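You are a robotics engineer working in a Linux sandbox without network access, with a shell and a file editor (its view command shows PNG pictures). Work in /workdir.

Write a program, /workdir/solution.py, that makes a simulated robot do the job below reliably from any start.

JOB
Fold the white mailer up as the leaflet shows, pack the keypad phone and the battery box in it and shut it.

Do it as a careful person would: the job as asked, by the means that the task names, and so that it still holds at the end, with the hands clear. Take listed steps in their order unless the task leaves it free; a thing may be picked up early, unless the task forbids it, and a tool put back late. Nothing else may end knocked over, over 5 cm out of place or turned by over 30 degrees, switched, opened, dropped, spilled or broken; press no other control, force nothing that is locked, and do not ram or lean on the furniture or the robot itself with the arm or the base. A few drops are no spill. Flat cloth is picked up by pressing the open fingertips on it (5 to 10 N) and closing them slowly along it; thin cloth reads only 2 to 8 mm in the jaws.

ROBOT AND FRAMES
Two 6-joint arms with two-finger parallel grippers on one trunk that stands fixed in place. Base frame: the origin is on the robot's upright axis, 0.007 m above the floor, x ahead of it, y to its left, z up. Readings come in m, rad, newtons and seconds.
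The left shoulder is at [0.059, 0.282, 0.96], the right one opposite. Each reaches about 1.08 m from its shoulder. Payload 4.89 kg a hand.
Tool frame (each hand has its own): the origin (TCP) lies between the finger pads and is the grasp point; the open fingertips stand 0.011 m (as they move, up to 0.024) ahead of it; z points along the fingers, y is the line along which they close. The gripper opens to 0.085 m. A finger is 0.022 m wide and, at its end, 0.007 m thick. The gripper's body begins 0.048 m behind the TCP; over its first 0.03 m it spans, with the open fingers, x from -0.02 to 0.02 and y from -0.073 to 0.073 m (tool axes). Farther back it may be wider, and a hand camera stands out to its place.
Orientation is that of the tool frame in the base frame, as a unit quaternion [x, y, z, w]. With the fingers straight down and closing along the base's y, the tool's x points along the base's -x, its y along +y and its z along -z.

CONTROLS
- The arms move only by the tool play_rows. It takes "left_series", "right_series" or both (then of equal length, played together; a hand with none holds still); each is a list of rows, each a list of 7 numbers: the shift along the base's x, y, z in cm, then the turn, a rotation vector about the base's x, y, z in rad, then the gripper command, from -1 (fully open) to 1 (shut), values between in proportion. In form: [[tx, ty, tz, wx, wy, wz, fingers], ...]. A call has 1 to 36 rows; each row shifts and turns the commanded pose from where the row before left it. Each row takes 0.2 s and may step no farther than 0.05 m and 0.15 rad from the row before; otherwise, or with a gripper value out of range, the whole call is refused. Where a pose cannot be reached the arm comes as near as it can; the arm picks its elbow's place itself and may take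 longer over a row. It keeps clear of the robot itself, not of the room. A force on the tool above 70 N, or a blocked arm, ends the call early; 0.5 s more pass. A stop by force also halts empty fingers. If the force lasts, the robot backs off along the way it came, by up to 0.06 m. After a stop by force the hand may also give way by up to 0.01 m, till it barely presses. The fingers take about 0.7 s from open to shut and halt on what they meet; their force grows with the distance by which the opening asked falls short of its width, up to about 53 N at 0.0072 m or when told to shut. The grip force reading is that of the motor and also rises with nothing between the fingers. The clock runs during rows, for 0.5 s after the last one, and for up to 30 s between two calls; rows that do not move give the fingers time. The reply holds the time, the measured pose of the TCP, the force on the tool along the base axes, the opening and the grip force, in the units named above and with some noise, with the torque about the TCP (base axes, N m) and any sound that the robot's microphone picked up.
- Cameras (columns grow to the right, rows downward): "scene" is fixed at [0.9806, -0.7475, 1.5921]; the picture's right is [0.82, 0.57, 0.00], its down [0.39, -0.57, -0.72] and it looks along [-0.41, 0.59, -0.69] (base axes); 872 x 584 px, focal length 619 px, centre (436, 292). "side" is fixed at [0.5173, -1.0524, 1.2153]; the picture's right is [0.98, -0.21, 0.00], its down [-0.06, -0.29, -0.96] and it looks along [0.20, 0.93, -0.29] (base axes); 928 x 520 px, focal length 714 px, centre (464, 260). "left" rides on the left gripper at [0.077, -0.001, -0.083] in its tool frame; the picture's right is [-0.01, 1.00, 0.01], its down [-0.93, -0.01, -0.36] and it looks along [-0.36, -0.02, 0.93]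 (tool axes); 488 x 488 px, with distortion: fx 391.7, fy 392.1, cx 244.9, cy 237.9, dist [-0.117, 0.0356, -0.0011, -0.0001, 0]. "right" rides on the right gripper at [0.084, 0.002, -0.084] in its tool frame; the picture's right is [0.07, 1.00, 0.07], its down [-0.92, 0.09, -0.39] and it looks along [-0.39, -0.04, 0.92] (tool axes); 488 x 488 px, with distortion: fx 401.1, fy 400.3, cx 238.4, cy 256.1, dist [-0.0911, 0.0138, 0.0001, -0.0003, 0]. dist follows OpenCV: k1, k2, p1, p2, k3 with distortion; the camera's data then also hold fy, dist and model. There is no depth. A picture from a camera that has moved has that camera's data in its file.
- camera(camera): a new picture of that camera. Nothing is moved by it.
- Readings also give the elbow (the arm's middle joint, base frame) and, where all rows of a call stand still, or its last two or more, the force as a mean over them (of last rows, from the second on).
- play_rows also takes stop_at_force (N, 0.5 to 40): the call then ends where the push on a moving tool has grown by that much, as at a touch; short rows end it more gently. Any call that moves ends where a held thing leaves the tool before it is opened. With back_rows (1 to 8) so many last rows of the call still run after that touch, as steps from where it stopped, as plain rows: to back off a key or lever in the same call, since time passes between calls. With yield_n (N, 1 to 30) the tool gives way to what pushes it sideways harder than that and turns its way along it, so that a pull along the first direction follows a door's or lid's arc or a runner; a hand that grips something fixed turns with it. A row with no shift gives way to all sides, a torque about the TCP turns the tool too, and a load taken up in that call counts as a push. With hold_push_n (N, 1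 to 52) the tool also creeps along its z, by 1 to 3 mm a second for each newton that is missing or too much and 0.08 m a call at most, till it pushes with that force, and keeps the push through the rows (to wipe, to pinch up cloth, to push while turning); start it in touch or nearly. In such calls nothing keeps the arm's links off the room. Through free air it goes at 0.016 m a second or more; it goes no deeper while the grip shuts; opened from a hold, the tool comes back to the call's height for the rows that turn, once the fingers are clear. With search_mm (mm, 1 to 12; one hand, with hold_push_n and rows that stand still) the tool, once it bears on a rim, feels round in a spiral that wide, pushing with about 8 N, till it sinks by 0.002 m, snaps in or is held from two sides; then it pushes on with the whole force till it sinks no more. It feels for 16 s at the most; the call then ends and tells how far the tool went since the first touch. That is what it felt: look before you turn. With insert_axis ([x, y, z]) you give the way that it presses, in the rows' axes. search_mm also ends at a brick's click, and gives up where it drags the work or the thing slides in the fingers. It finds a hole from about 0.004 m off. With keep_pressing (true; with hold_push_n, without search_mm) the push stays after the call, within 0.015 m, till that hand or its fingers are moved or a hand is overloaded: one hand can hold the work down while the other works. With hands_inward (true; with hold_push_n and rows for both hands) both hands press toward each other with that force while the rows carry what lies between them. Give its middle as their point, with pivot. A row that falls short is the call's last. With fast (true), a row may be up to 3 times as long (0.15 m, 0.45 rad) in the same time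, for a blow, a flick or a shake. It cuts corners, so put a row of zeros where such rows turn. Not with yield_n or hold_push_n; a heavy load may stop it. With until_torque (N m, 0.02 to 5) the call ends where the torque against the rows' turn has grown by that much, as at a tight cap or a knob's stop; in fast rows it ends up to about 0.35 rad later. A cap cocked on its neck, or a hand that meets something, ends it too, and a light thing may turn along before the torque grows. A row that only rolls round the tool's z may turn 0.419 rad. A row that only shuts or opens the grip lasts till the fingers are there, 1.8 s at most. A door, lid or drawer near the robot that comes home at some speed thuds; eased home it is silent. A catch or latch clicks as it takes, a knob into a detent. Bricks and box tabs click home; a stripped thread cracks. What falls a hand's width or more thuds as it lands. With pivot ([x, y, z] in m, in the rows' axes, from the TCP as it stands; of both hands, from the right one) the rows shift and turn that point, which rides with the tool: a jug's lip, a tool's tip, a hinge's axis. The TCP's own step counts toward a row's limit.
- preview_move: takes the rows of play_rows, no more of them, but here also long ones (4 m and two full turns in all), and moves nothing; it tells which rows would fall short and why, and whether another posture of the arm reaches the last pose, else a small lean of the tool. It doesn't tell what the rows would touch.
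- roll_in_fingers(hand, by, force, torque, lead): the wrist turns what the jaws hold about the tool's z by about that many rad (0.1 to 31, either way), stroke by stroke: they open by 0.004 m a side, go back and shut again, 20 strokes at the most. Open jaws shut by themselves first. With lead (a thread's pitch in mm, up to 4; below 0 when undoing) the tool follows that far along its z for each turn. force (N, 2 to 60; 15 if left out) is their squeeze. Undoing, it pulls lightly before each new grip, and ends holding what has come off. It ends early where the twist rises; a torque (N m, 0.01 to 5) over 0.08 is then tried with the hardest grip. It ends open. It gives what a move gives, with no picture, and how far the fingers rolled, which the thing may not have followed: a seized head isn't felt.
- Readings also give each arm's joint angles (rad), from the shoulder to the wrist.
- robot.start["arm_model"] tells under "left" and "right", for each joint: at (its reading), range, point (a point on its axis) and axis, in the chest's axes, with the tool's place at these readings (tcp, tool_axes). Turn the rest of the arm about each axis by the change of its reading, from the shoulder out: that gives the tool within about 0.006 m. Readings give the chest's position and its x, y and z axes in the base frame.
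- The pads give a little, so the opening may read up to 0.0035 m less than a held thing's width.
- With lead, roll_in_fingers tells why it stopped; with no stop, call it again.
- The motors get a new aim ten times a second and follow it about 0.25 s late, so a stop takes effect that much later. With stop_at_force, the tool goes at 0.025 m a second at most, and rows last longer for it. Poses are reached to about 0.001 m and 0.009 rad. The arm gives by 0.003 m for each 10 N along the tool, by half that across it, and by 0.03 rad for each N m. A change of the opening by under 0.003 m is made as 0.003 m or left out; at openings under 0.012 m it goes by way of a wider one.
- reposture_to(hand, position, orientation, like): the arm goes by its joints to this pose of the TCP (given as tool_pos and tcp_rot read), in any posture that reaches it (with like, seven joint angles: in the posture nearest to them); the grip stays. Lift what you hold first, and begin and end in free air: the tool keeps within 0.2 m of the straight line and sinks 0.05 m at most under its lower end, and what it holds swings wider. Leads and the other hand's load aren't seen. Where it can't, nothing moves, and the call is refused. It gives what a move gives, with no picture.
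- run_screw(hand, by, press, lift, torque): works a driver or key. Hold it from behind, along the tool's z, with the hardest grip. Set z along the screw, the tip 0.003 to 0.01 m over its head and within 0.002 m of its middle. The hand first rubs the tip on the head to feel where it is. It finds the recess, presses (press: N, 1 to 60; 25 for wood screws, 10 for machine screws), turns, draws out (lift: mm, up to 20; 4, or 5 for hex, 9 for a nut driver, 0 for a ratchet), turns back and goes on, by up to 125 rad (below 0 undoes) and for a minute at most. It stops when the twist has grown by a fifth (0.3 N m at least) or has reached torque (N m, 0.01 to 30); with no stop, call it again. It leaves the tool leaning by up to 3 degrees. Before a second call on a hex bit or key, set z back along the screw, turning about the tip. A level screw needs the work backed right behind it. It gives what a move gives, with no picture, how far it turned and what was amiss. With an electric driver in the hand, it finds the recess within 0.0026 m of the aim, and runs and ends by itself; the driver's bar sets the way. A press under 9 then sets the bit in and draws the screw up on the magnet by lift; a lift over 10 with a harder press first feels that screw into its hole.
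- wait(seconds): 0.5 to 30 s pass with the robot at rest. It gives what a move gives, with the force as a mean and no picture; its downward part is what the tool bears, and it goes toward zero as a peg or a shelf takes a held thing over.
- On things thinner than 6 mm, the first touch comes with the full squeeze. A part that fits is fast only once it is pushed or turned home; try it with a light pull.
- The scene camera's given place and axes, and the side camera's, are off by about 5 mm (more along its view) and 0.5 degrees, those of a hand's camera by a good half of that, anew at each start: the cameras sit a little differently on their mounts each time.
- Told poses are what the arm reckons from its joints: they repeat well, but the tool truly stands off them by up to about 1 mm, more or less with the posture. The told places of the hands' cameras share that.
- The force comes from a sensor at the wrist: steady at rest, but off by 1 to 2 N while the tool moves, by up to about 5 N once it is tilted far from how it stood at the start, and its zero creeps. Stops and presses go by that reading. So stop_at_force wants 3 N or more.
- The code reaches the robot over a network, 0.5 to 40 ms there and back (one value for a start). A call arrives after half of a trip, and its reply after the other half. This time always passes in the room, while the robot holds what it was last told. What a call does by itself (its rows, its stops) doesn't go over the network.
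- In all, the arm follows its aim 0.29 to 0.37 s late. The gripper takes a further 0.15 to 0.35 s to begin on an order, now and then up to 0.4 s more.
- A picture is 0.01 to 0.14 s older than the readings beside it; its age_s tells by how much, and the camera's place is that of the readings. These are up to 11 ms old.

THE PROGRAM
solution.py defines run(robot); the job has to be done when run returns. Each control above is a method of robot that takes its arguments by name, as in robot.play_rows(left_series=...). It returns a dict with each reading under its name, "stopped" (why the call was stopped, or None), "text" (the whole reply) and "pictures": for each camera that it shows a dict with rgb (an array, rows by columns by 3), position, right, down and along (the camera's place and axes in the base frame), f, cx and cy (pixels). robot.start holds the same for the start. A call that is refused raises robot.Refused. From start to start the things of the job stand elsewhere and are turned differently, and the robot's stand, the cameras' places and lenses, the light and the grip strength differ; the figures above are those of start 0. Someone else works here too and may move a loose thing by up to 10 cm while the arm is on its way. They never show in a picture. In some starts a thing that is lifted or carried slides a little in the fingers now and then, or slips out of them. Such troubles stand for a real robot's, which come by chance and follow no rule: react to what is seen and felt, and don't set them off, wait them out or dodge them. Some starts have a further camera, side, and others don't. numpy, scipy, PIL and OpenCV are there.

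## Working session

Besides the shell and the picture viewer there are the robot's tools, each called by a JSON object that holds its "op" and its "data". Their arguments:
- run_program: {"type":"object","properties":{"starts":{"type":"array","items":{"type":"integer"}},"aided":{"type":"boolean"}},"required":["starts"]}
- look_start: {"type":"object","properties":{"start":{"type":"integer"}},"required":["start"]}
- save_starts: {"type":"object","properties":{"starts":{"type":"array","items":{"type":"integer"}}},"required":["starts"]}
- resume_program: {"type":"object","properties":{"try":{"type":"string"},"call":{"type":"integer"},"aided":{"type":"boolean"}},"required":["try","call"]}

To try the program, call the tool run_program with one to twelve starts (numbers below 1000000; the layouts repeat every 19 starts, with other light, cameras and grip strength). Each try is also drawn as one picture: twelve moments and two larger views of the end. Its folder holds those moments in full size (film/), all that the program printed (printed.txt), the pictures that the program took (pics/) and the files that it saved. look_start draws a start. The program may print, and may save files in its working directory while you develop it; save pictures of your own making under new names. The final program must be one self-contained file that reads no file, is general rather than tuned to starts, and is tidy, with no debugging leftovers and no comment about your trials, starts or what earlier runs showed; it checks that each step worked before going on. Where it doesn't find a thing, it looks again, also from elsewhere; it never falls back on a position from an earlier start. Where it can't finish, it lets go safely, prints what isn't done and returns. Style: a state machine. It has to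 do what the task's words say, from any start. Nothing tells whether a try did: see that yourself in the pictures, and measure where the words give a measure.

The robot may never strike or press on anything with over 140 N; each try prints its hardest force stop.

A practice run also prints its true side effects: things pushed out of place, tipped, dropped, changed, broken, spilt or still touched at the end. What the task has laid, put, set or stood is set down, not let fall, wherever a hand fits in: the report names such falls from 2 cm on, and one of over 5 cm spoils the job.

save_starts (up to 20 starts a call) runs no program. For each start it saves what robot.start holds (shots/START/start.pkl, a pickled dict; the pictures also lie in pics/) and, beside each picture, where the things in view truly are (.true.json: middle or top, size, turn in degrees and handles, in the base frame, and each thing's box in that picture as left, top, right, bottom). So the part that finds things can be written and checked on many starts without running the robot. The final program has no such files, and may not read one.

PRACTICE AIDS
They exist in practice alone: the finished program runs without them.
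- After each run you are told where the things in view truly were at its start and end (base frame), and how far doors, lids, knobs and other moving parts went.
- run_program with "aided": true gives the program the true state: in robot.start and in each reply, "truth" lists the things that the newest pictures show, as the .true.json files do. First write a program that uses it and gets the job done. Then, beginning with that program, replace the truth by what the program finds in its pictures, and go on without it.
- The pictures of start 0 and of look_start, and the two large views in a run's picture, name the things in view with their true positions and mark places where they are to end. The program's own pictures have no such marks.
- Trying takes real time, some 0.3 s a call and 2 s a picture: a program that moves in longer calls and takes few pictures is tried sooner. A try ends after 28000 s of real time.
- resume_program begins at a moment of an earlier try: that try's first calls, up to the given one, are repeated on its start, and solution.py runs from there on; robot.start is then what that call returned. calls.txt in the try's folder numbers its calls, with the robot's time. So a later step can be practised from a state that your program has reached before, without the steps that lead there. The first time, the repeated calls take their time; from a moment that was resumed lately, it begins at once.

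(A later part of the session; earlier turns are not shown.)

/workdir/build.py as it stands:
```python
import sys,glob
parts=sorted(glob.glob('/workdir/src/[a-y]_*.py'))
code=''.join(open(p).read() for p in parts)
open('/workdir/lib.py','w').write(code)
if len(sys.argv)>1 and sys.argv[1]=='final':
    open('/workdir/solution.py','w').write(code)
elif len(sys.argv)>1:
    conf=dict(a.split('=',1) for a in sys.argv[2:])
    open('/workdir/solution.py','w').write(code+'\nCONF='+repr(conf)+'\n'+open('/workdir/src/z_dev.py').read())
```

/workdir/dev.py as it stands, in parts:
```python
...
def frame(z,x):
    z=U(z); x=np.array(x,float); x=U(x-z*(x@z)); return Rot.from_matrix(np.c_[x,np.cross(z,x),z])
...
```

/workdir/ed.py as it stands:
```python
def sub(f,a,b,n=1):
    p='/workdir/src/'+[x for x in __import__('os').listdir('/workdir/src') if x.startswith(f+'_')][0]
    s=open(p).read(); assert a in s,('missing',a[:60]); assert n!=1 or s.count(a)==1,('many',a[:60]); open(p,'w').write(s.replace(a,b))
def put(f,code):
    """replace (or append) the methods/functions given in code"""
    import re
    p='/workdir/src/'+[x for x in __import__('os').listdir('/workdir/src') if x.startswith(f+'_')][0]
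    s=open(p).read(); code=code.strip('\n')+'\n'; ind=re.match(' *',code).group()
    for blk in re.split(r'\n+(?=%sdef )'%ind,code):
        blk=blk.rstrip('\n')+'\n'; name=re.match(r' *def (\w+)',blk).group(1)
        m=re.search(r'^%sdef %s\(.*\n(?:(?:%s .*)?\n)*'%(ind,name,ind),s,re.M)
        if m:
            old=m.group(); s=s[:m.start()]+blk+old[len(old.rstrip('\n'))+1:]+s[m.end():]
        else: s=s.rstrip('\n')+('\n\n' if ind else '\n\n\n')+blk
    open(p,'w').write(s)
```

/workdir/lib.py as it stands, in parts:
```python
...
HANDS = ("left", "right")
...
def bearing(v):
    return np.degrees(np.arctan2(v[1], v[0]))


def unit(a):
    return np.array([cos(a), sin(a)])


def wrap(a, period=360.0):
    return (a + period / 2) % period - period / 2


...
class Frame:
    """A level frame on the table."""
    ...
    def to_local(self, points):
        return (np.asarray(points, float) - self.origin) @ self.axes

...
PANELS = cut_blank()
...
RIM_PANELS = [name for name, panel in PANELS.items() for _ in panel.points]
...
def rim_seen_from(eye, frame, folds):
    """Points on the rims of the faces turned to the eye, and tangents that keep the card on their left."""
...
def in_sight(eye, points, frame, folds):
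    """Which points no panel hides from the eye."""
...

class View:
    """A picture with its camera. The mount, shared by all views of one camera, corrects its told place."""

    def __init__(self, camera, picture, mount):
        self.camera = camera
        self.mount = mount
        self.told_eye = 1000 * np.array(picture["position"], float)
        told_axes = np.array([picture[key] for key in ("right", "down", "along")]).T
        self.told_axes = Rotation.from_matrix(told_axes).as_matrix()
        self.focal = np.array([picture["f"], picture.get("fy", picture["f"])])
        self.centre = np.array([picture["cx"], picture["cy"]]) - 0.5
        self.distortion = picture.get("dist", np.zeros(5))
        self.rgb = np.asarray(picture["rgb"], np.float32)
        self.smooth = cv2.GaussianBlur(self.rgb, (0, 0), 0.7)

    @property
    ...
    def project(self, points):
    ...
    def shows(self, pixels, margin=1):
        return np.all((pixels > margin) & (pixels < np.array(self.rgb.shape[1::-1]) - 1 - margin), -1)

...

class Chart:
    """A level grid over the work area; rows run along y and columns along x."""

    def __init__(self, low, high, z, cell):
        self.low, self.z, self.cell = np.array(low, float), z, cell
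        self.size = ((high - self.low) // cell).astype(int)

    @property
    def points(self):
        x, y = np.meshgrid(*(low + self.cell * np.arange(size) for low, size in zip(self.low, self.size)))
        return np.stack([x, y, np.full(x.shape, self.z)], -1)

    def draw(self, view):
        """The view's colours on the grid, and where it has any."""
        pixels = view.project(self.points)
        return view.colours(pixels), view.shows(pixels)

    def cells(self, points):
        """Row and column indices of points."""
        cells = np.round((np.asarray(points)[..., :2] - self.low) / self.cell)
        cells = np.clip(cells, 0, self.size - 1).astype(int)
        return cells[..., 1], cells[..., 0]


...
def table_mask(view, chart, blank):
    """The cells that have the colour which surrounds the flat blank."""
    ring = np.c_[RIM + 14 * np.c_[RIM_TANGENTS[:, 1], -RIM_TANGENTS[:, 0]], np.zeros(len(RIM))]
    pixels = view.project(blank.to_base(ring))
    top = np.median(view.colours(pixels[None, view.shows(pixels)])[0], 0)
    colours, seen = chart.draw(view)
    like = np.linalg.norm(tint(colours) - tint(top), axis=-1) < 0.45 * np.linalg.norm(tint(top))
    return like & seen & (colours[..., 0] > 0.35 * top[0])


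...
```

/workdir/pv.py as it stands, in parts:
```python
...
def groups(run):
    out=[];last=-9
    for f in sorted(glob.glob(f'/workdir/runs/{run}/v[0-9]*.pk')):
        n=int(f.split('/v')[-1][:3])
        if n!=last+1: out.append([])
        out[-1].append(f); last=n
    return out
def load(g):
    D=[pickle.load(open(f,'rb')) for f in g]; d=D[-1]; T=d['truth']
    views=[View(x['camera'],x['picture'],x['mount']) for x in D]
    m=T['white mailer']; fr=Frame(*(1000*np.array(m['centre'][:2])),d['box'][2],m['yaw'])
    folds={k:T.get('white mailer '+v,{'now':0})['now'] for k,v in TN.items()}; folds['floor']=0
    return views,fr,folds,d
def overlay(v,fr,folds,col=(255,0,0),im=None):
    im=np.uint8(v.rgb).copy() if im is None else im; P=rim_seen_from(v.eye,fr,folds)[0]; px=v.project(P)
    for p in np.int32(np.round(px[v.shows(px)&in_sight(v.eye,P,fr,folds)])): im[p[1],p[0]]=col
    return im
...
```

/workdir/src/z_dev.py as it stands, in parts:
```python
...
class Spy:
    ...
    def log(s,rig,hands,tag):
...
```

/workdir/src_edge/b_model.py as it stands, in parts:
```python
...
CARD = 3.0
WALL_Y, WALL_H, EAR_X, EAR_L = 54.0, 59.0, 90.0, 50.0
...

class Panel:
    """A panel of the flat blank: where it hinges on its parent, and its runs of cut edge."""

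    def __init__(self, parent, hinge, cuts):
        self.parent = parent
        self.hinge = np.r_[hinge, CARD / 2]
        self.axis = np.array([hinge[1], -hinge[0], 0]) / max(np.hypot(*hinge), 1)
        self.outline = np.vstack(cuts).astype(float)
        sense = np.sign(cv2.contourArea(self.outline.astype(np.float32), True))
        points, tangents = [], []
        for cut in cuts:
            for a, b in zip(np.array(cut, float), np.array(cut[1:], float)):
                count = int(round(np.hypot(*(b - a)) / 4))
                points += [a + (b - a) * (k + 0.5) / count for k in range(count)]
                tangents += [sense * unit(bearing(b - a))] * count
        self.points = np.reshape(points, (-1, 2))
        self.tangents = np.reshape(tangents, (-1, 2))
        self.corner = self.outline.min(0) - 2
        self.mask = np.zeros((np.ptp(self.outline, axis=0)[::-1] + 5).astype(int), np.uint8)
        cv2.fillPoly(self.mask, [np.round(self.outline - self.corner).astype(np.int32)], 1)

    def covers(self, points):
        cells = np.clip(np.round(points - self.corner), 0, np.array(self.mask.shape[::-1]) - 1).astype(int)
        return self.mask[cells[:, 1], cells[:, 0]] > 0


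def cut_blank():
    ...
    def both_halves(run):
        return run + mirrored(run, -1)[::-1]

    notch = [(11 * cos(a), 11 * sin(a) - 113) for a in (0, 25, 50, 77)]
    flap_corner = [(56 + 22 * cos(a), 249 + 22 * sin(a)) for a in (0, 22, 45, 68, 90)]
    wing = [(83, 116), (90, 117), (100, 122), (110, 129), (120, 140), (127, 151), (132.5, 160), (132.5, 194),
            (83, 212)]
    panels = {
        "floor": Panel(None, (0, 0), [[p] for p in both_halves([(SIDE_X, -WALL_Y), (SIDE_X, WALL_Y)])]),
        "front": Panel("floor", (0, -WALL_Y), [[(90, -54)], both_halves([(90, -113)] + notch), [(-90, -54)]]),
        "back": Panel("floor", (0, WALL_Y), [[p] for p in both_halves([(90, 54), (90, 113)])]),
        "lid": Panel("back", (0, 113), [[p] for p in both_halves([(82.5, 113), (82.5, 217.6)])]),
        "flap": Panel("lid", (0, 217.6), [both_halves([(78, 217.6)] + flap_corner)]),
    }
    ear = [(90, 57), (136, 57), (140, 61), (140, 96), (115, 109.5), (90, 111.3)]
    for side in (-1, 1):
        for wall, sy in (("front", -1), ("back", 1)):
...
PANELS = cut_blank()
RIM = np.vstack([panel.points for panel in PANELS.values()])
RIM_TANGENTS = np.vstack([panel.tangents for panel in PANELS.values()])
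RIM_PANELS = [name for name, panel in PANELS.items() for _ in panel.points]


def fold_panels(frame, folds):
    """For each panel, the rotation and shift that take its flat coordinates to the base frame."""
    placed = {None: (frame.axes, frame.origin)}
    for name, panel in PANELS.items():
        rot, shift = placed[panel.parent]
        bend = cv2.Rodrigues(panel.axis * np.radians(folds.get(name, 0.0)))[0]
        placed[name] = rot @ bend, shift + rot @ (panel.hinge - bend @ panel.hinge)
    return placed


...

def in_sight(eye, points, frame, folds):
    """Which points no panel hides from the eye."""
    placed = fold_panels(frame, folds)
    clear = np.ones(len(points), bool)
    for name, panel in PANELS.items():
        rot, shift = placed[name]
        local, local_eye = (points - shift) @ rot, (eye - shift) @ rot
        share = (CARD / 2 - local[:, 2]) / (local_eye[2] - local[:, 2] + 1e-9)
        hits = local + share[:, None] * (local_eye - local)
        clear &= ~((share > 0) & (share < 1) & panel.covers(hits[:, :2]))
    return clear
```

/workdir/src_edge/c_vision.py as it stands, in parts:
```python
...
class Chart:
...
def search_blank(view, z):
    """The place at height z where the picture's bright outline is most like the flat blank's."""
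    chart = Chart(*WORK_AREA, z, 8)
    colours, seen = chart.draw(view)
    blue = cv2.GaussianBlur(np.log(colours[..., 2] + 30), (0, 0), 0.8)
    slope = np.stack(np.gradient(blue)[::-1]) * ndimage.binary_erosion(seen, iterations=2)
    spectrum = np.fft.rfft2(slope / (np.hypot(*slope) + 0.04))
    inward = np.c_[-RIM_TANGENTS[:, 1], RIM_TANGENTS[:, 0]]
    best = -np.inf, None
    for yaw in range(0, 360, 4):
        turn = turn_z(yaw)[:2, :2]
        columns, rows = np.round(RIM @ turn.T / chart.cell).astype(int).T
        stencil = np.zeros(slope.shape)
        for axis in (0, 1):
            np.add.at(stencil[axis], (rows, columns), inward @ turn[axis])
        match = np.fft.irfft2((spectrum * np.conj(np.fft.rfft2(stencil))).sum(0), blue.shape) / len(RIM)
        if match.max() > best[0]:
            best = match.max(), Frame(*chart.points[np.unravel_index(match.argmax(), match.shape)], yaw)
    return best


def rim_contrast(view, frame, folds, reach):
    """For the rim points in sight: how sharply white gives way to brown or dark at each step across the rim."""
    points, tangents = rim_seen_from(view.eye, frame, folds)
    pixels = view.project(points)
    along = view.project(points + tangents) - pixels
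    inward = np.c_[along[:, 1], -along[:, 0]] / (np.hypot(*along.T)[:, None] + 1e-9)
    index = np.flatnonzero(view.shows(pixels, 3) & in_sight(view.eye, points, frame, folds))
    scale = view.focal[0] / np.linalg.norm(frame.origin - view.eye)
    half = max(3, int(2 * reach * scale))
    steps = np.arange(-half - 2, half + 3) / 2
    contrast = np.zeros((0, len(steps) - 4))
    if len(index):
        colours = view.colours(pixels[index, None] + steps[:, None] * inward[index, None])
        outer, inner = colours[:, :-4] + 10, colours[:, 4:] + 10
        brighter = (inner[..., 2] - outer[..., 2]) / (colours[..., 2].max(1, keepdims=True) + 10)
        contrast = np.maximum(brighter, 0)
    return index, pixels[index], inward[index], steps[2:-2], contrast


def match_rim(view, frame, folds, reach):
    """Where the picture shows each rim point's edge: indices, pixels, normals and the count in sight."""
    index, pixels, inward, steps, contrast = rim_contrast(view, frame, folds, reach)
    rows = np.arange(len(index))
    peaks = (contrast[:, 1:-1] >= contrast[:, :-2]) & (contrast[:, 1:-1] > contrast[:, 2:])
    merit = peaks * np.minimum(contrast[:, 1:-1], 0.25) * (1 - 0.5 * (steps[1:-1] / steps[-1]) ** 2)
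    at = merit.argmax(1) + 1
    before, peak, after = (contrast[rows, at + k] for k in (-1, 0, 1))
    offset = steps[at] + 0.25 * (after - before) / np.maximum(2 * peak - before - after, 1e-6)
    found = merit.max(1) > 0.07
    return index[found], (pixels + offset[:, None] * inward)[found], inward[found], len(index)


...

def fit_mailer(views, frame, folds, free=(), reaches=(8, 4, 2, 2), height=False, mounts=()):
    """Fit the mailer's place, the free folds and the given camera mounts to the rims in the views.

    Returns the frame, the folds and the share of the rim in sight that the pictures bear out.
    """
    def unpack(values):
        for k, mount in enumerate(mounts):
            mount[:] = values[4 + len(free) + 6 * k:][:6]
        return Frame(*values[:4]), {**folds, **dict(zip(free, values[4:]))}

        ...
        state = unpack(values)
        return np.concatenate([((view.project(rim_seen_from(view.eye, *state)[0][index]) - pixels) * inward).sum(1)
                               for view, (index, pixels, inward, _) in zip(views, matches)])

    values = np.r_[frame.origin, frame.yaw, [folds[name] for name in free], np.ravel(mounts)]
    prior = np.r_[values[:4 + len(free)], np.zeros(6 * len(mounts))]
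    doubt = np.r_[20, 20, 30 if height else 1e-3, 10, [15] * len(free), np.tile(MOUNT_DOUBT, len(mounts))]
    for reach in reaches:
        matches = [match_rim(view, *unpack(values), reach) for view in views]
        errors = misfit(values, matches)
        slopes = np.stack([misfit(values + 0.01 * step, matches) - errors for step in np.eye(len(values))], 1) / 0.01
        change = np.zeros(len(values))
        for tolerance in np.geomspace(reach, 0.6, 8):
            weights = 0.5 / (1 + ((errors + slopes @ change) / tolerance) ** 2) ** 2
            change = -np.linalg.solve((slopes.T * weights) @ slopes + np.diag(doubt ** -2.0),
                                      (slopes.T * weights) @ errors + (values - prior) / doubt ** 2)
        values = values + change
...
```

```bash
cd /workdir && ./lg 1 | grep "=\|^[^#]\|stop\|reach" | cut -c1-150
cat > /tmp/e.py <<'E'
from ed import *
sub('c','''        self.smooth = cv2.GaussianBlur(self.rgb, (0, 0), 0.7)
''','''        self.smooth = cv2.GaussianBlur(self.rgb, (0, 0), 0.7)
''')
sub('c','''

class Chart:''','''
    def edge_votes(self, point, tolerance):
        """For each direction and pixel: how much the picture speaks for or against a rim of white card there.

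        The tolerance is a length at the given point. Where the black hands hide the work there is no vote.
        """
        palest, brightest = self.smooth.min(2), self.smooth.max(2)
        white = np.percentile(palest, 97)
        hidden = cv2.morphologyEx(np.uint8(brightest < 0.36 * white), cv2.MORPH_OPEN, np.ones((5, 5)))
        seen = cv2.dilate(hidden, np.ones((7, 7))) == 0
        near_card = cv2.dilate(np.uint8((palest > 0.45 * white) & (palest > 0.7 * brightest)), np.ones((5, 5)))
        down, right = np.gradient(cv2.GaussianBlur(np.log(self.smooth[..., 2] + 30), (0, 0), 0.7))
        strength = np.clip(np.hypot(right, down) / 0.03 - 0.6, 0, 1) * seen * near_card
        size = 2 * int(round(tolerance * self.focal[0] / np.linalg.norm(point - self.eye) - 0.5)) + 1
        votes = [cv2.dilate(np.float32(strength * (np.abs(wrap(bearing((right, down)) - direction)) < 24)),
                            np.ones((size, size))) for direction in range(0, 360, EDGE_SECTOR)]
        return (np.array(votes) - 0.4) * seen


class Chart:''')
sub('c','''class View:''','''EDGE_SECTOR = 15


class View:''')
put('c','''
def rim_vote(view, votes, points, tangents):
    """The sum of a view's votes over the rim points along the last but one axis."""
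    pixels = view.project(points)
    along = np.moveaxis(view.project(points + tangents) - pixels, -1, 0)
    sectors = np.round((bearing(along) - 90) / EDGE_SECTOR).astype(int) % len(votes)
    shown = view.shows(pixels)
    columns, rows = np.moveaxis(np.round(pixels).astype(int), -1, 0) * shown
    return (votes[sectors, rows, columns] * shown).sum(-1)

def scan_folds(views, frame, folds, free):
    """Try the free folds through their whole range, parents first, and keep the angles with most votes."""
    folds = dict(folds)
    votes = [view.edge_votes(frame.origin, 1.5) for view in views]
    for k, name in enumerate(free):
        known = np.array([not set(lineage(panel)) & set(free[k + 1:]) for panel in RIM_PANELS])

        def merit(angle):
            total = -0.03 * abs(angle - folds[name])
            for view, vote in zip(views, votes):
                points, tangents = rim_seen_from(view.eye, frame, {**folds, name: angle})
                used = known & in_sight(view.eye, points, frame, {**folds, name: angle})
                total += rim_vote(view, vote, points[used], tangents[used])
            return total

        angles = np.arange(-40, 93 if name == "lid" else 121, 1.0 if name in ("back", "lid") else 2.0)
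        merits = np.array([merit(angle) for angle in angles])
        folds[name] = angles[merits.argmax()]
        print("   scan", name, folds[name], "margin", round(merits.max() - merits[np.abs(angles - folds[name]) > 12].max()))
    return folds
''')
put('b','''
def lineage(name):
    """A panel and those that carry it."""
    return [name] + lineage(PANELS[name].parent) if name else []
''')
E
PYTHONPATH=. python3 /tmp/e.py && python3 build.py && cat > t_scan.py <<'E'
from pv import *
import time
FREE={'lift_front':['front'],'raise_back':['front','back'],'fold_front':['front'],'fold_back':['front','back'],'fold_ears':['front','back']+[(w+' ear',s) for w in('front','back') for s in(-1,1)],'roll_side':['lid',('outer',-1),('outer',1)],'pack':['lid'],'fold_wing':['lid',('wing',-1),('wing',1)],'fold_flap':['lid','flap'],'press_lid':['lid','flap']}
import io,contextlib
for run in sys.argv[1:]:
  for g in groups(run):
    views,fr,folds,d=load(g)
    if d['state'] not in FREE or views[0].camera in HANDS: continue
    views=[v for v in views if v.camera!='side']; fr=Frame(*d['box'])
    t=time.time(); o=io.StringIO()
    with contextlib.redirect_stdout(o): f=scan_folds(views,fr,{**folds,**{k:d['folds'][k] for k in FREE[d['state']]}},FREE[d['state']])
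    m=[l.split()[-1] for l in o.getvalue().splitlines()]
    print(g[0][-13:-9],d['state'],' '.join(f"{k if isinstance(k,str) else k[0][:7]+'-+'[k[1]>0]}:{f[k]:.0f}/{folds[k]:.0f}(m{x})" for k,x in zip(FREE[d['state']],m)),f'{time.time()-t:.1f}s')
E
python3 t_scan.py 043_start6 044_start6 045_start6
```

```text
/workdir/runs/045_start6 s270_press_lid s281_None
begin 17:04:44
== tuck_flap
#255 t491 tuck_flap lF(1,-1,33) R(0,81,191) e(0,0,0) F(0,0,0) box(-1,0,1 -0/0) F=90 B=90 L=-17 T=54 lfe=90 lbe=90 lo=90 lt=91 rt=88 li=88 lw=94 rw=93
#256 t494 tuck_flap lF(0,-2,33) R(0,4,176) e(0,0,0) F(0,1,0) B=91 L=9 T=62
#257 t496 tuck_flap lF(0,-1,33) R(0,35,172) e(0,0,1) F(0,-1,2) w64 L=5 T=69
#258 t498 press_on lF(0,-1,33) R(0,13,160) e(0,0,1) F(0,0,1) w58 L=15 T=74
#259 t501 press_on lF(0,-1,33) R(0,-5,143) e(0,0,1) F(-1,1,1) w51 L=24 T=83
#260 t502 press_on lF(0,-1,33) R(0,-14,126) e(0,1,2) F(0,-2,3) w46 L=32 T=94
#261 t504 press_on R(0,-15,114) e(0,0,0) F(1,-1,2) w42 L=39 T=105 stopped in row 3 (right hand): the held thing left the tool; the commanded pose is n
#262 t505 press_on L(-98,-15,59) e(-1,3,14) F(-4,-3,34) T=104 lfe=90 lbe=90 lo=90
#263 t506 press_on lF(-4,-3,34) R(0,-16,112) e(0,-1,1) F(0,-2,3) w42 L=40 T=106
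#264 t507 press_on lF(-4,-3,34) R(0,-14,102) e(0,-2,1) F(0,-3,3) w38 L=46 T=119
#265 t508 press_on lF(-4,-3,34) R(0,-18,90) e(0,-1,2) F(-1,-2,4) w39 L=54 T=122
#266 t510 press_on lF(-4,-3,34) R(0,-21,76) e(0,-2,1) F(0,-3,2) w45 L=65 T=117
#267 t512 press_on lF(-4,-3,35) R(0,-38,72) e(0,1,0) F(0,4,1) w71 L=66 T=105 rfe=90
#268 t513 press_on lF(-3,-3,34) R(0,-45,66) e(0,0,1) F(0,1,4) w70 F=89 L=86 T=93 lfe=91
== press_lid
#271 t520 let_go L(-97,-15,71) e(1,0,-1) F(-1,0,0) lfe=90 lbe=90 lo=90
#272 t522 press_lid L(-199,-40,269) e(1,0,-1) F(-1,-1,-1) ri=92
#274 t527 press_lid R(1,-34,60) e(1,-1,0) F(0,0,1) L=90 T=90
#275 t528 press_lid R(0,-33,57) e(0,0,3) F(1,-1,9) L=92 T=88
#277 t535 press_lid R(201,-41,269) e(1,-1,-1) F(0,-1,-1) rbe=90 ro=90
0.5532319391634981 79.22671287905175
real 76 17:06:00
v040 lift_front front:62/30(m23) 0.4s
v053 raise_back front:60/30(m25) back:-5/28(m3) 0.6s
v060 fold_front front:86/84(m21) 0.4s
v073 fold_back front:84/84(m41) back:24/24(m32) 0.5s
v080 fold_ears front:84/84(m4) back:-8/24(m9) front e-:-8/-9(m19) front e+:-10/-9(m13) back ea-:-36/-1(m6) back ea+:18/-0(m1) 0.9s
v098 fold_ears front:62/80(m3) back:23/24(m30) front e-:92/94(m0) front e+:-6/-9(m18) back ea-:4/-0(m0) back ea+:-2/-0(m3) 1.0s
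v053 raise_back front:30/30(m59) back:27/27(m64) 1.0s
v061 fold_front front:86/84(m75) 0.6s
v075 fold_back front:84/84(m32) back:83/83(m89) 1.0s
v094 fold_ears front:80/80(m39) back:79/79(m63) front e-:90/93(m1) front e+:-8/-9(m30) back ea-:92/92(m23) back ea+:-2/-5(m7) 1.7s
v113 fold_ears front:78/79(m20) back:77/78(m23) front e-:92/93(m0) front e+:88/94(m11) back ea-:-38/92(m0) back ea+:90/92(m25) 1.8s
v142 roll_side lid:-20/-20(m83) outer-:0/1(m68) outer+:88/90(m53) 1.6s
v166 roll_side lid:-20/-19(m82) outer-:90/90(m36) outer+:88/90(m43) 1.6s
v203 pack lid:-20/-19(m160) 1.0s
v219 fold_wing lid:-18/-18(m71) wing-:92/94(m17) wing+:0/1(m47) 1.6s
v235 fold_wing lid:-18/-18(m71) wing-:92/94(m13) wing+:90/93(m37) 1.5s
v252 fold_flap lid:-17/-17(m17) flap:54/54(m35) 0.8s
v280 press_lid lid:68/53(m9) flap:102/46(m4) 1.2s
v278 press_lid lid:90/92(m5) flap:84/88(m6) 1.3s
```

```bash
cd /workdir
cat > /tmp/e.py <<'E'
from ed import *
import re
p='src/b_model.py'; s=open(p).read()
a=s.index('class Panel:'); b=s.index('    def covers')
s=s[:a]+'''class Panel:
    """A panel of the flat blank: where it hinges on its parent, and its runs of cut edge.

    Its rim is sampled all round; between the runs lie creases and slits.
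    """

    def __init__(self, parent, hinge, cuts):
        self.parent = parent
        self.hinge = np.r_[hinge, CARD / 2]
        self.axis = np.r_[unit(bearing(hinge) - 90), 0]
        outline = np.vstack(cuts).astype(float)
        sense = np.sign(cv2.contourArea(outline.astype(np.float32), True))
        is_cut = [k + 1 < len(run) for run in cuts for k in range(len(run))]
        samples = []
        for a, b, cut in zip(outline, np.roll(outline, -1, 0), is_cut):
            count, way = int(round(np.hypot(*(b - a)) / (4 if cut else 8))), bearing(sense * (b - a))
            samples += [(a + (b - a) * (k + 0.5) / count + (not cut) * 0.8 * unit(way - 90), unit(way), cut)
                        for k in range(count)]
        self.points, self.tangents, self.cut = map(np.array, zip(*samples))
        self.corner = outline.min(0) - 2
        self.mask = np.zeros((np.ptp(outline, axis=0)[::-1] + 5).astype(int), np.uint8)
        cv2.fillPoly(self.mask, [np.round(outline - self.corner).astype(np.int32)], 1)

'''+s[b:]
s=s.replace('Panel(None, (0, 0),','Panel(None, (0, WALL_Y),')
a=s.index('RIM = np.vstack'); b=s.index('def fold_panels')
s=s[:a]+'''RIM_PANELS = [name for name, panel in PANELS.items() for _ in panel.points]
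RIM_IS_CUT = np.concatenate([panel.cut for panel in PANELS.values()])
OUTLINE = np.vstack([panel.points for panel in PANELS.values()])[RIM_IS_CUT]
OUTLINE_NORMALS = np.vstack([panel.tangents for panel in PANELS.values()])[RIM_IS_CUT] @ [[0, -1], [1, 0]]


'''+s[b:]
s=s[:s.index('def in_sight')]+'''def in_sight(eye, frame, folds, doubtful=()):
    """Which rim points show: those that no panel hides and, unless they are cut edge, no panel backs.

    Panels that hang on a doubtful fold are left out.
    """
    def sure(name):
        return name is None or name not in doubtful and sure(PANELS[name].parent)

    points, tangents = rim_seen_from(eye, frame, folds)
    outward = np.cross(points - eye, tangents)
    probes = points + ~RIM_IS_CUT[:, None] * 5 * outward / np.linalg.norm(outward, axis=1, keepdims=True)
    sure_panels = set(filter(sure, PANELS))
    clear = np.array([name in sure_panels for name in RIM_PANELS])
    for name, (rot, shift) in fold_panels(frame, folds).items():
        if name in sure_panels:
            local, local_eye = (probes - shift) @ rot, (eye - shift) @ rot
            share = (CARD / 2 - local[:, 2]) / (local_eye[2] - local[:, 2] + 1e-9)
            hits = local + share[:, None] * (local_eye - local)
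            clear &= ~(((share > 0) | ~RIM_IS_CUT) & (share < 1) & PANELS[name].covers(hits[:, :2]))
    return clear
'''
open(p,'w').write(s)
sub('c','''    inward = np.c_[-RIM_TANGENTS[:, 1], RIM_TANGENTS[:, 0]]
''','')
sub('c','np.round(RIM @ turn.T','np.round(OUTLINE @ turn.T')
sub('c','inward @ turn[axis])','-OUTLINE_NORMALS @ turn[axis])')
sub('c','/ len(RIM)','/ len(OUTLINE)')
sub('d','np.c_[RIM + 14 * np.c_[RIM_TANGENTS[:, 1], -RIM_TANGENTS[:, 0]], np.zeros(len(RIM))]','np.c_[OUTLINE + 14 * OUTLINE_NORMALS, np.zeros(len(OUTLINE))]')
sub('e','RIM[','OUTLINE[',0)
sub('c','def rim_contrast(view, frame, folds, reach):','def rim_contrast(view, frame, folds, reach, doubtful):')
sub('c','in_sight(view.eye, points, frame, folds))','in_sight(view.eye, frame, folds, doubtful))')
sub('c','def match_rim(view, frame, folds, reach):','def match_rim(view, frame, folds, reach, doubtful):')
sub('c','= rim_contrast(view, frame, folds, reach)','= rim_contrast(view, frame, folds, reach, doubtful)')
sub('c','height=False, mounts=()):','height=False, mounts=(), doubtful=()):')
sub('c','*unpack(values), reach) for','*unpack(values), reach, doubtful) for')
put('c','''
def rim_vote(view, votes, points, tangents):
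    """A view's vote on each rim point."""
    pixels = view.project(points)
    along = np.moveaxis(view.project(points + tangents) - pixels, -1, 0)
    sectors = np.round((bearing(along) - 90) / EDGE_SECTOR).astype(int) % len(votes)
    shown = view.shows(pixels)
    columns, rows = np.moveaxis(np.round(pixels).astype(int), -1, 0) * shown
    return votes[sectors, rows, columns] * shown
''')
s=open('src/c_vision.py').read(); s=s[:s.index('def scan_folds')]+'''def poll(ballots, frame, folds, doubtful=()):
    """All votes that the views, each with its edge votes, cast on a state of the mailer."""
    cast = []
    for view, votes in ballots.items():
        used = in_sight(view.eye, frame, folds, doubtful)
        cast.append(rim_vote(view, votes, *(part[used] for part in rim_seen_from(view.eye, frame, folds))))
    return np.concatenate(cast)


def scan_folds(ballots, frame, folds, free):
    """Try the free folds through their whole range, parents first, and keep the angles with most votes."""
    folds = dict(folds)
    for k, name in enumerate(free):
        def merit(angle):
            return poll(ballots, frame, {**folds, name: angle}, free[k + 1:]).sum() - 0.04 * abs(angle - folds[name])

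        ranges = {"floor": (-45, 1, 1), "back": (-4, 100, 1), "lid": (-40, 92, 1)}
        folds[name] = max(np.arange(*ranges.get(name, (-20, 115, 2)), dtype=float), key=merit)
    return folds


def search_place(views, frame, folds, doubtful):
    """The place within a hand's length of the frame for which the sure panels get most votes."""
    steps = np.arange(-130, 131, 10)
    shifts = np.stack(np.meshgrid(steps, steps, 0), -1).reshape(-1, 1, 3)
    frames = [Frame(*frame.origin, frame.yaw + turn) for turn in range(-40, 41, 4)]
    total = np.zeros((len(frames), len(shifts)))
    for view in views:
        votes = view.edge_votes(frame.origin, 6)
        for tally, turned in zip(total, frames):
            used = np.flatnonzero(in_sight(view.eye, turned, folds, doubtful))[::2]
            points, tangents = rim_seen_from(view.eye, turned, folds)
            tally += rim_vote(view, votes, points[used] + shifts, tangents[used]).sum(1)
    turn, shift = np.unravel_index(total.argmax(), total.shape)
    return Frame(*(frame.origin + shifts[shift, 0]), frames[turn].yaw)


def follow_mailer(views, frame, folds, free):
    """Find the mailer, where it was or nearby, and its free folds; also gives how well the pictures agree."""
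    ballots = {view: view.edge_votes(frame.origin, 1.5) for view in views}
    free = [name for name in PANELS if name in free]

    def settle(guess):
        guess = fit_mailer(views, guess, folds, reaches=(10, 5, 2), doubtful=free)[0]
        place, angles, _ = fit_mailer(views, guess, scan_folds(ballots, guess, folds, free), free, reaches=(4, 2, 2))
        votes = poll(ballots, place, angles)
        return place, angles, np.sum(votes > 0) / max(80, np.sum(votes != 0))

    found = settle(frame)
    if found[2] < 0.7:
        found = max(found, settle(search_place(views, frame, folds, free)), key=lambda result: result[2])
    return found
'''; open('src/c_vision.py','w').write(s)
s=open('pv.py').read().replace('in_sight(v.eye,P,fr,folds)','in_sight(v.eye,fr,folds)'); open('pv.py','w').write(s)
E
PYTHONPATH=. python3 /tmp/e.py && python3 build.py && cat > t_scan.py <<'E'
from pv import *
import time
FREE={'lift_front':['front'],'raise_back':['front','back'],'fold_front':['front'],'fold_back':['front','back'],'fold_ears':['front','back']+[(w+' ear',s) for w in('front','back') for s in(-1,1)],'roll_side':['lid',('outer',-1),('outer',1)],'pack':['lid'],'fold_wing':['lid',('wing',-1),('wing',1)],'fold_flap':['lid','flap'],'press_lid':['lid','flap']}
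rng=np.random.default_rng(0)
for run in sys.argv[1:]:
  for g in groups(run):
    views,tf,folds,d=load(g)
    if d['state'] not in FREE or views[0].camera in HANDS: continue
    views=[v for v in views if v.camera!='side']; fr=Frame(*d['box']); free=FREE[d['state']]
    t=time.time(); f0={**folds,**{k:d['folds'][k] for k in free}}
    p,f,sup=follow_mailer(views,fr,f0,free); t1=time.time()
    p2,f2,sup2=follow_mailer(views,Frame(*(fr.origin+np.r_[rng.uniform(-70,70,2),0]),fr.yaw+rng.uniform(-20,20)),f0,free)
    print(g[0][-13:-9],d['state'],tf.to_local(p.origin)[:2],f'{wrap(p.yaw-tf.yaw):.1f} sup {sup:.2f}',' '.join(f"{k if isinstance(k,str) else k[0][:7]+'-+'[k[1]>0]}:{f[k]:.0f}/{folds[k]:.0f}" for k in free),f'{t1-t:.1f}s | moved {np.linalg.norm(p2.origin-p.origin):.0f} {sup2:.2f} {time.time()-t1:.1f}s')
E
python3 t_scan.py 043_start6 044_start6 045_start6 040_start15
```

```text
v040 lift_front [-0.3  0.2] 0.3 sup 0.98 front:62/30 0.5s | moved 0 0.98 1.3s
v053 raise_back [0.5 0.9] -0.6 sup 0.54 front:62/30 back:-5/28 1.4s | moved 0 0.54 1.4s
v060 fold_front [-0.1 -0.2] -0.2 sup 0.63 front:85/84 1.3s | moved 0 0.63 1.3s
v073 fold_back [-0.1 -0.2] -0.2 sup 0.91 front:84/84 back:24/24 0.6s | moved 0 0.91 1.4s
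v080 fold_ears [-0.3 -0.1] -0.2 sup 0.68 front:85/84 back:82/24 front e-:-10/-9 front e+:-9/-9 back ea-:100/-1 back ea+:62/-0 2.4s | moved 0 0.69 2.4s
v098 fold_ears [-0.   0.1] -0.3 sup 0.89 front:81/80 back:25/24 front e-:14/94 front e+:-9/-9 back ea-:100/-0 back ea+:-1/-0 1.1s | moved 0 0.89 2.4s
v053 raise_back [-0.1  0. ] -0.4 sup 0.68 front:29/30 back:27/27 2.5s | moved 0 0.68 2.5s
v061 fold_front [-0.2  0. ] -0.3 sup 0.78 front:84/84 0.7s | moved 0 0.78 2.3s
v075 fold_back [0.5 0.2] -0.4 sup 0.62 front:84/84 back:83/83 2.5s | moved 0 0.62 2.5s
v094 fold_ears [-0.2  0.2] -0.5 sup 0.78 front:80/80 back:79/79 front e-:-1/93 front e+:-9/-9 back ea-:92/92 back ea+:-5/-5 2.0s | moved 0 0.78 4.6s
v113 fold_ears [0.4 0.1] -0.6 sup 0.56 front:79/79 back:77/78 front e-:81/93 front e+:92/94 back ea-:76/92 back ea+:91/92 4.4s | moved 0 0.56 4.4s
v142 roll_side [-0.1  0.8] -0.7 sup 0.63 lid:-20/-20 outer-:0/1 outer+:89/90 4.6s | moved 0 0.63 4.6s
v166 roll_side [0.8 0.6] 0.2 sup 0.58 lid:-19/-19 outer-:87/90 outer+:91/90 4.6s | moved 0 0.58 4.8s
v203 pack [0.4 0.5] 0.0 sup 0.79 lid:-19/-19 1.3s | moved 0 0.79 3.5s
v219 fold_wing [0.5 0.3] -0.3 sup 0.77 lid:-18/-18 wing-:94/94 wing+:1/1 2.0s | moved 0 0.77 5.0s
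v235 fold_wing [0.8 0.4] -0.6 sup 0.75 lid:-18/-18 wing-:93/94 wing+:92/93 2.0s | moved 0 0.75 5.0s
v252 fold_flap [1.4 0.4] 0.2 sup 0.72 lid:-18/-17 flap:54/54 1.1s | moved 0 0.72 2.9s
v280 press_lid [-0.4  0.8] 0.3 sup 0.83 lid:53/53 flap:45/46 4.2s | moved 0 0.84 4.4s
v278 press_lid [0.3 0.6] 0.2 sup 0.77 lid:82/92 flap:83/88 1.8s | moved 0 0.77 4.6s
v258 press_lid [-2.2  0.3] -0.2 sup 0.51 lid:80/91 flap:97/88 1.8s | moved 4 0.48 1.8s
```

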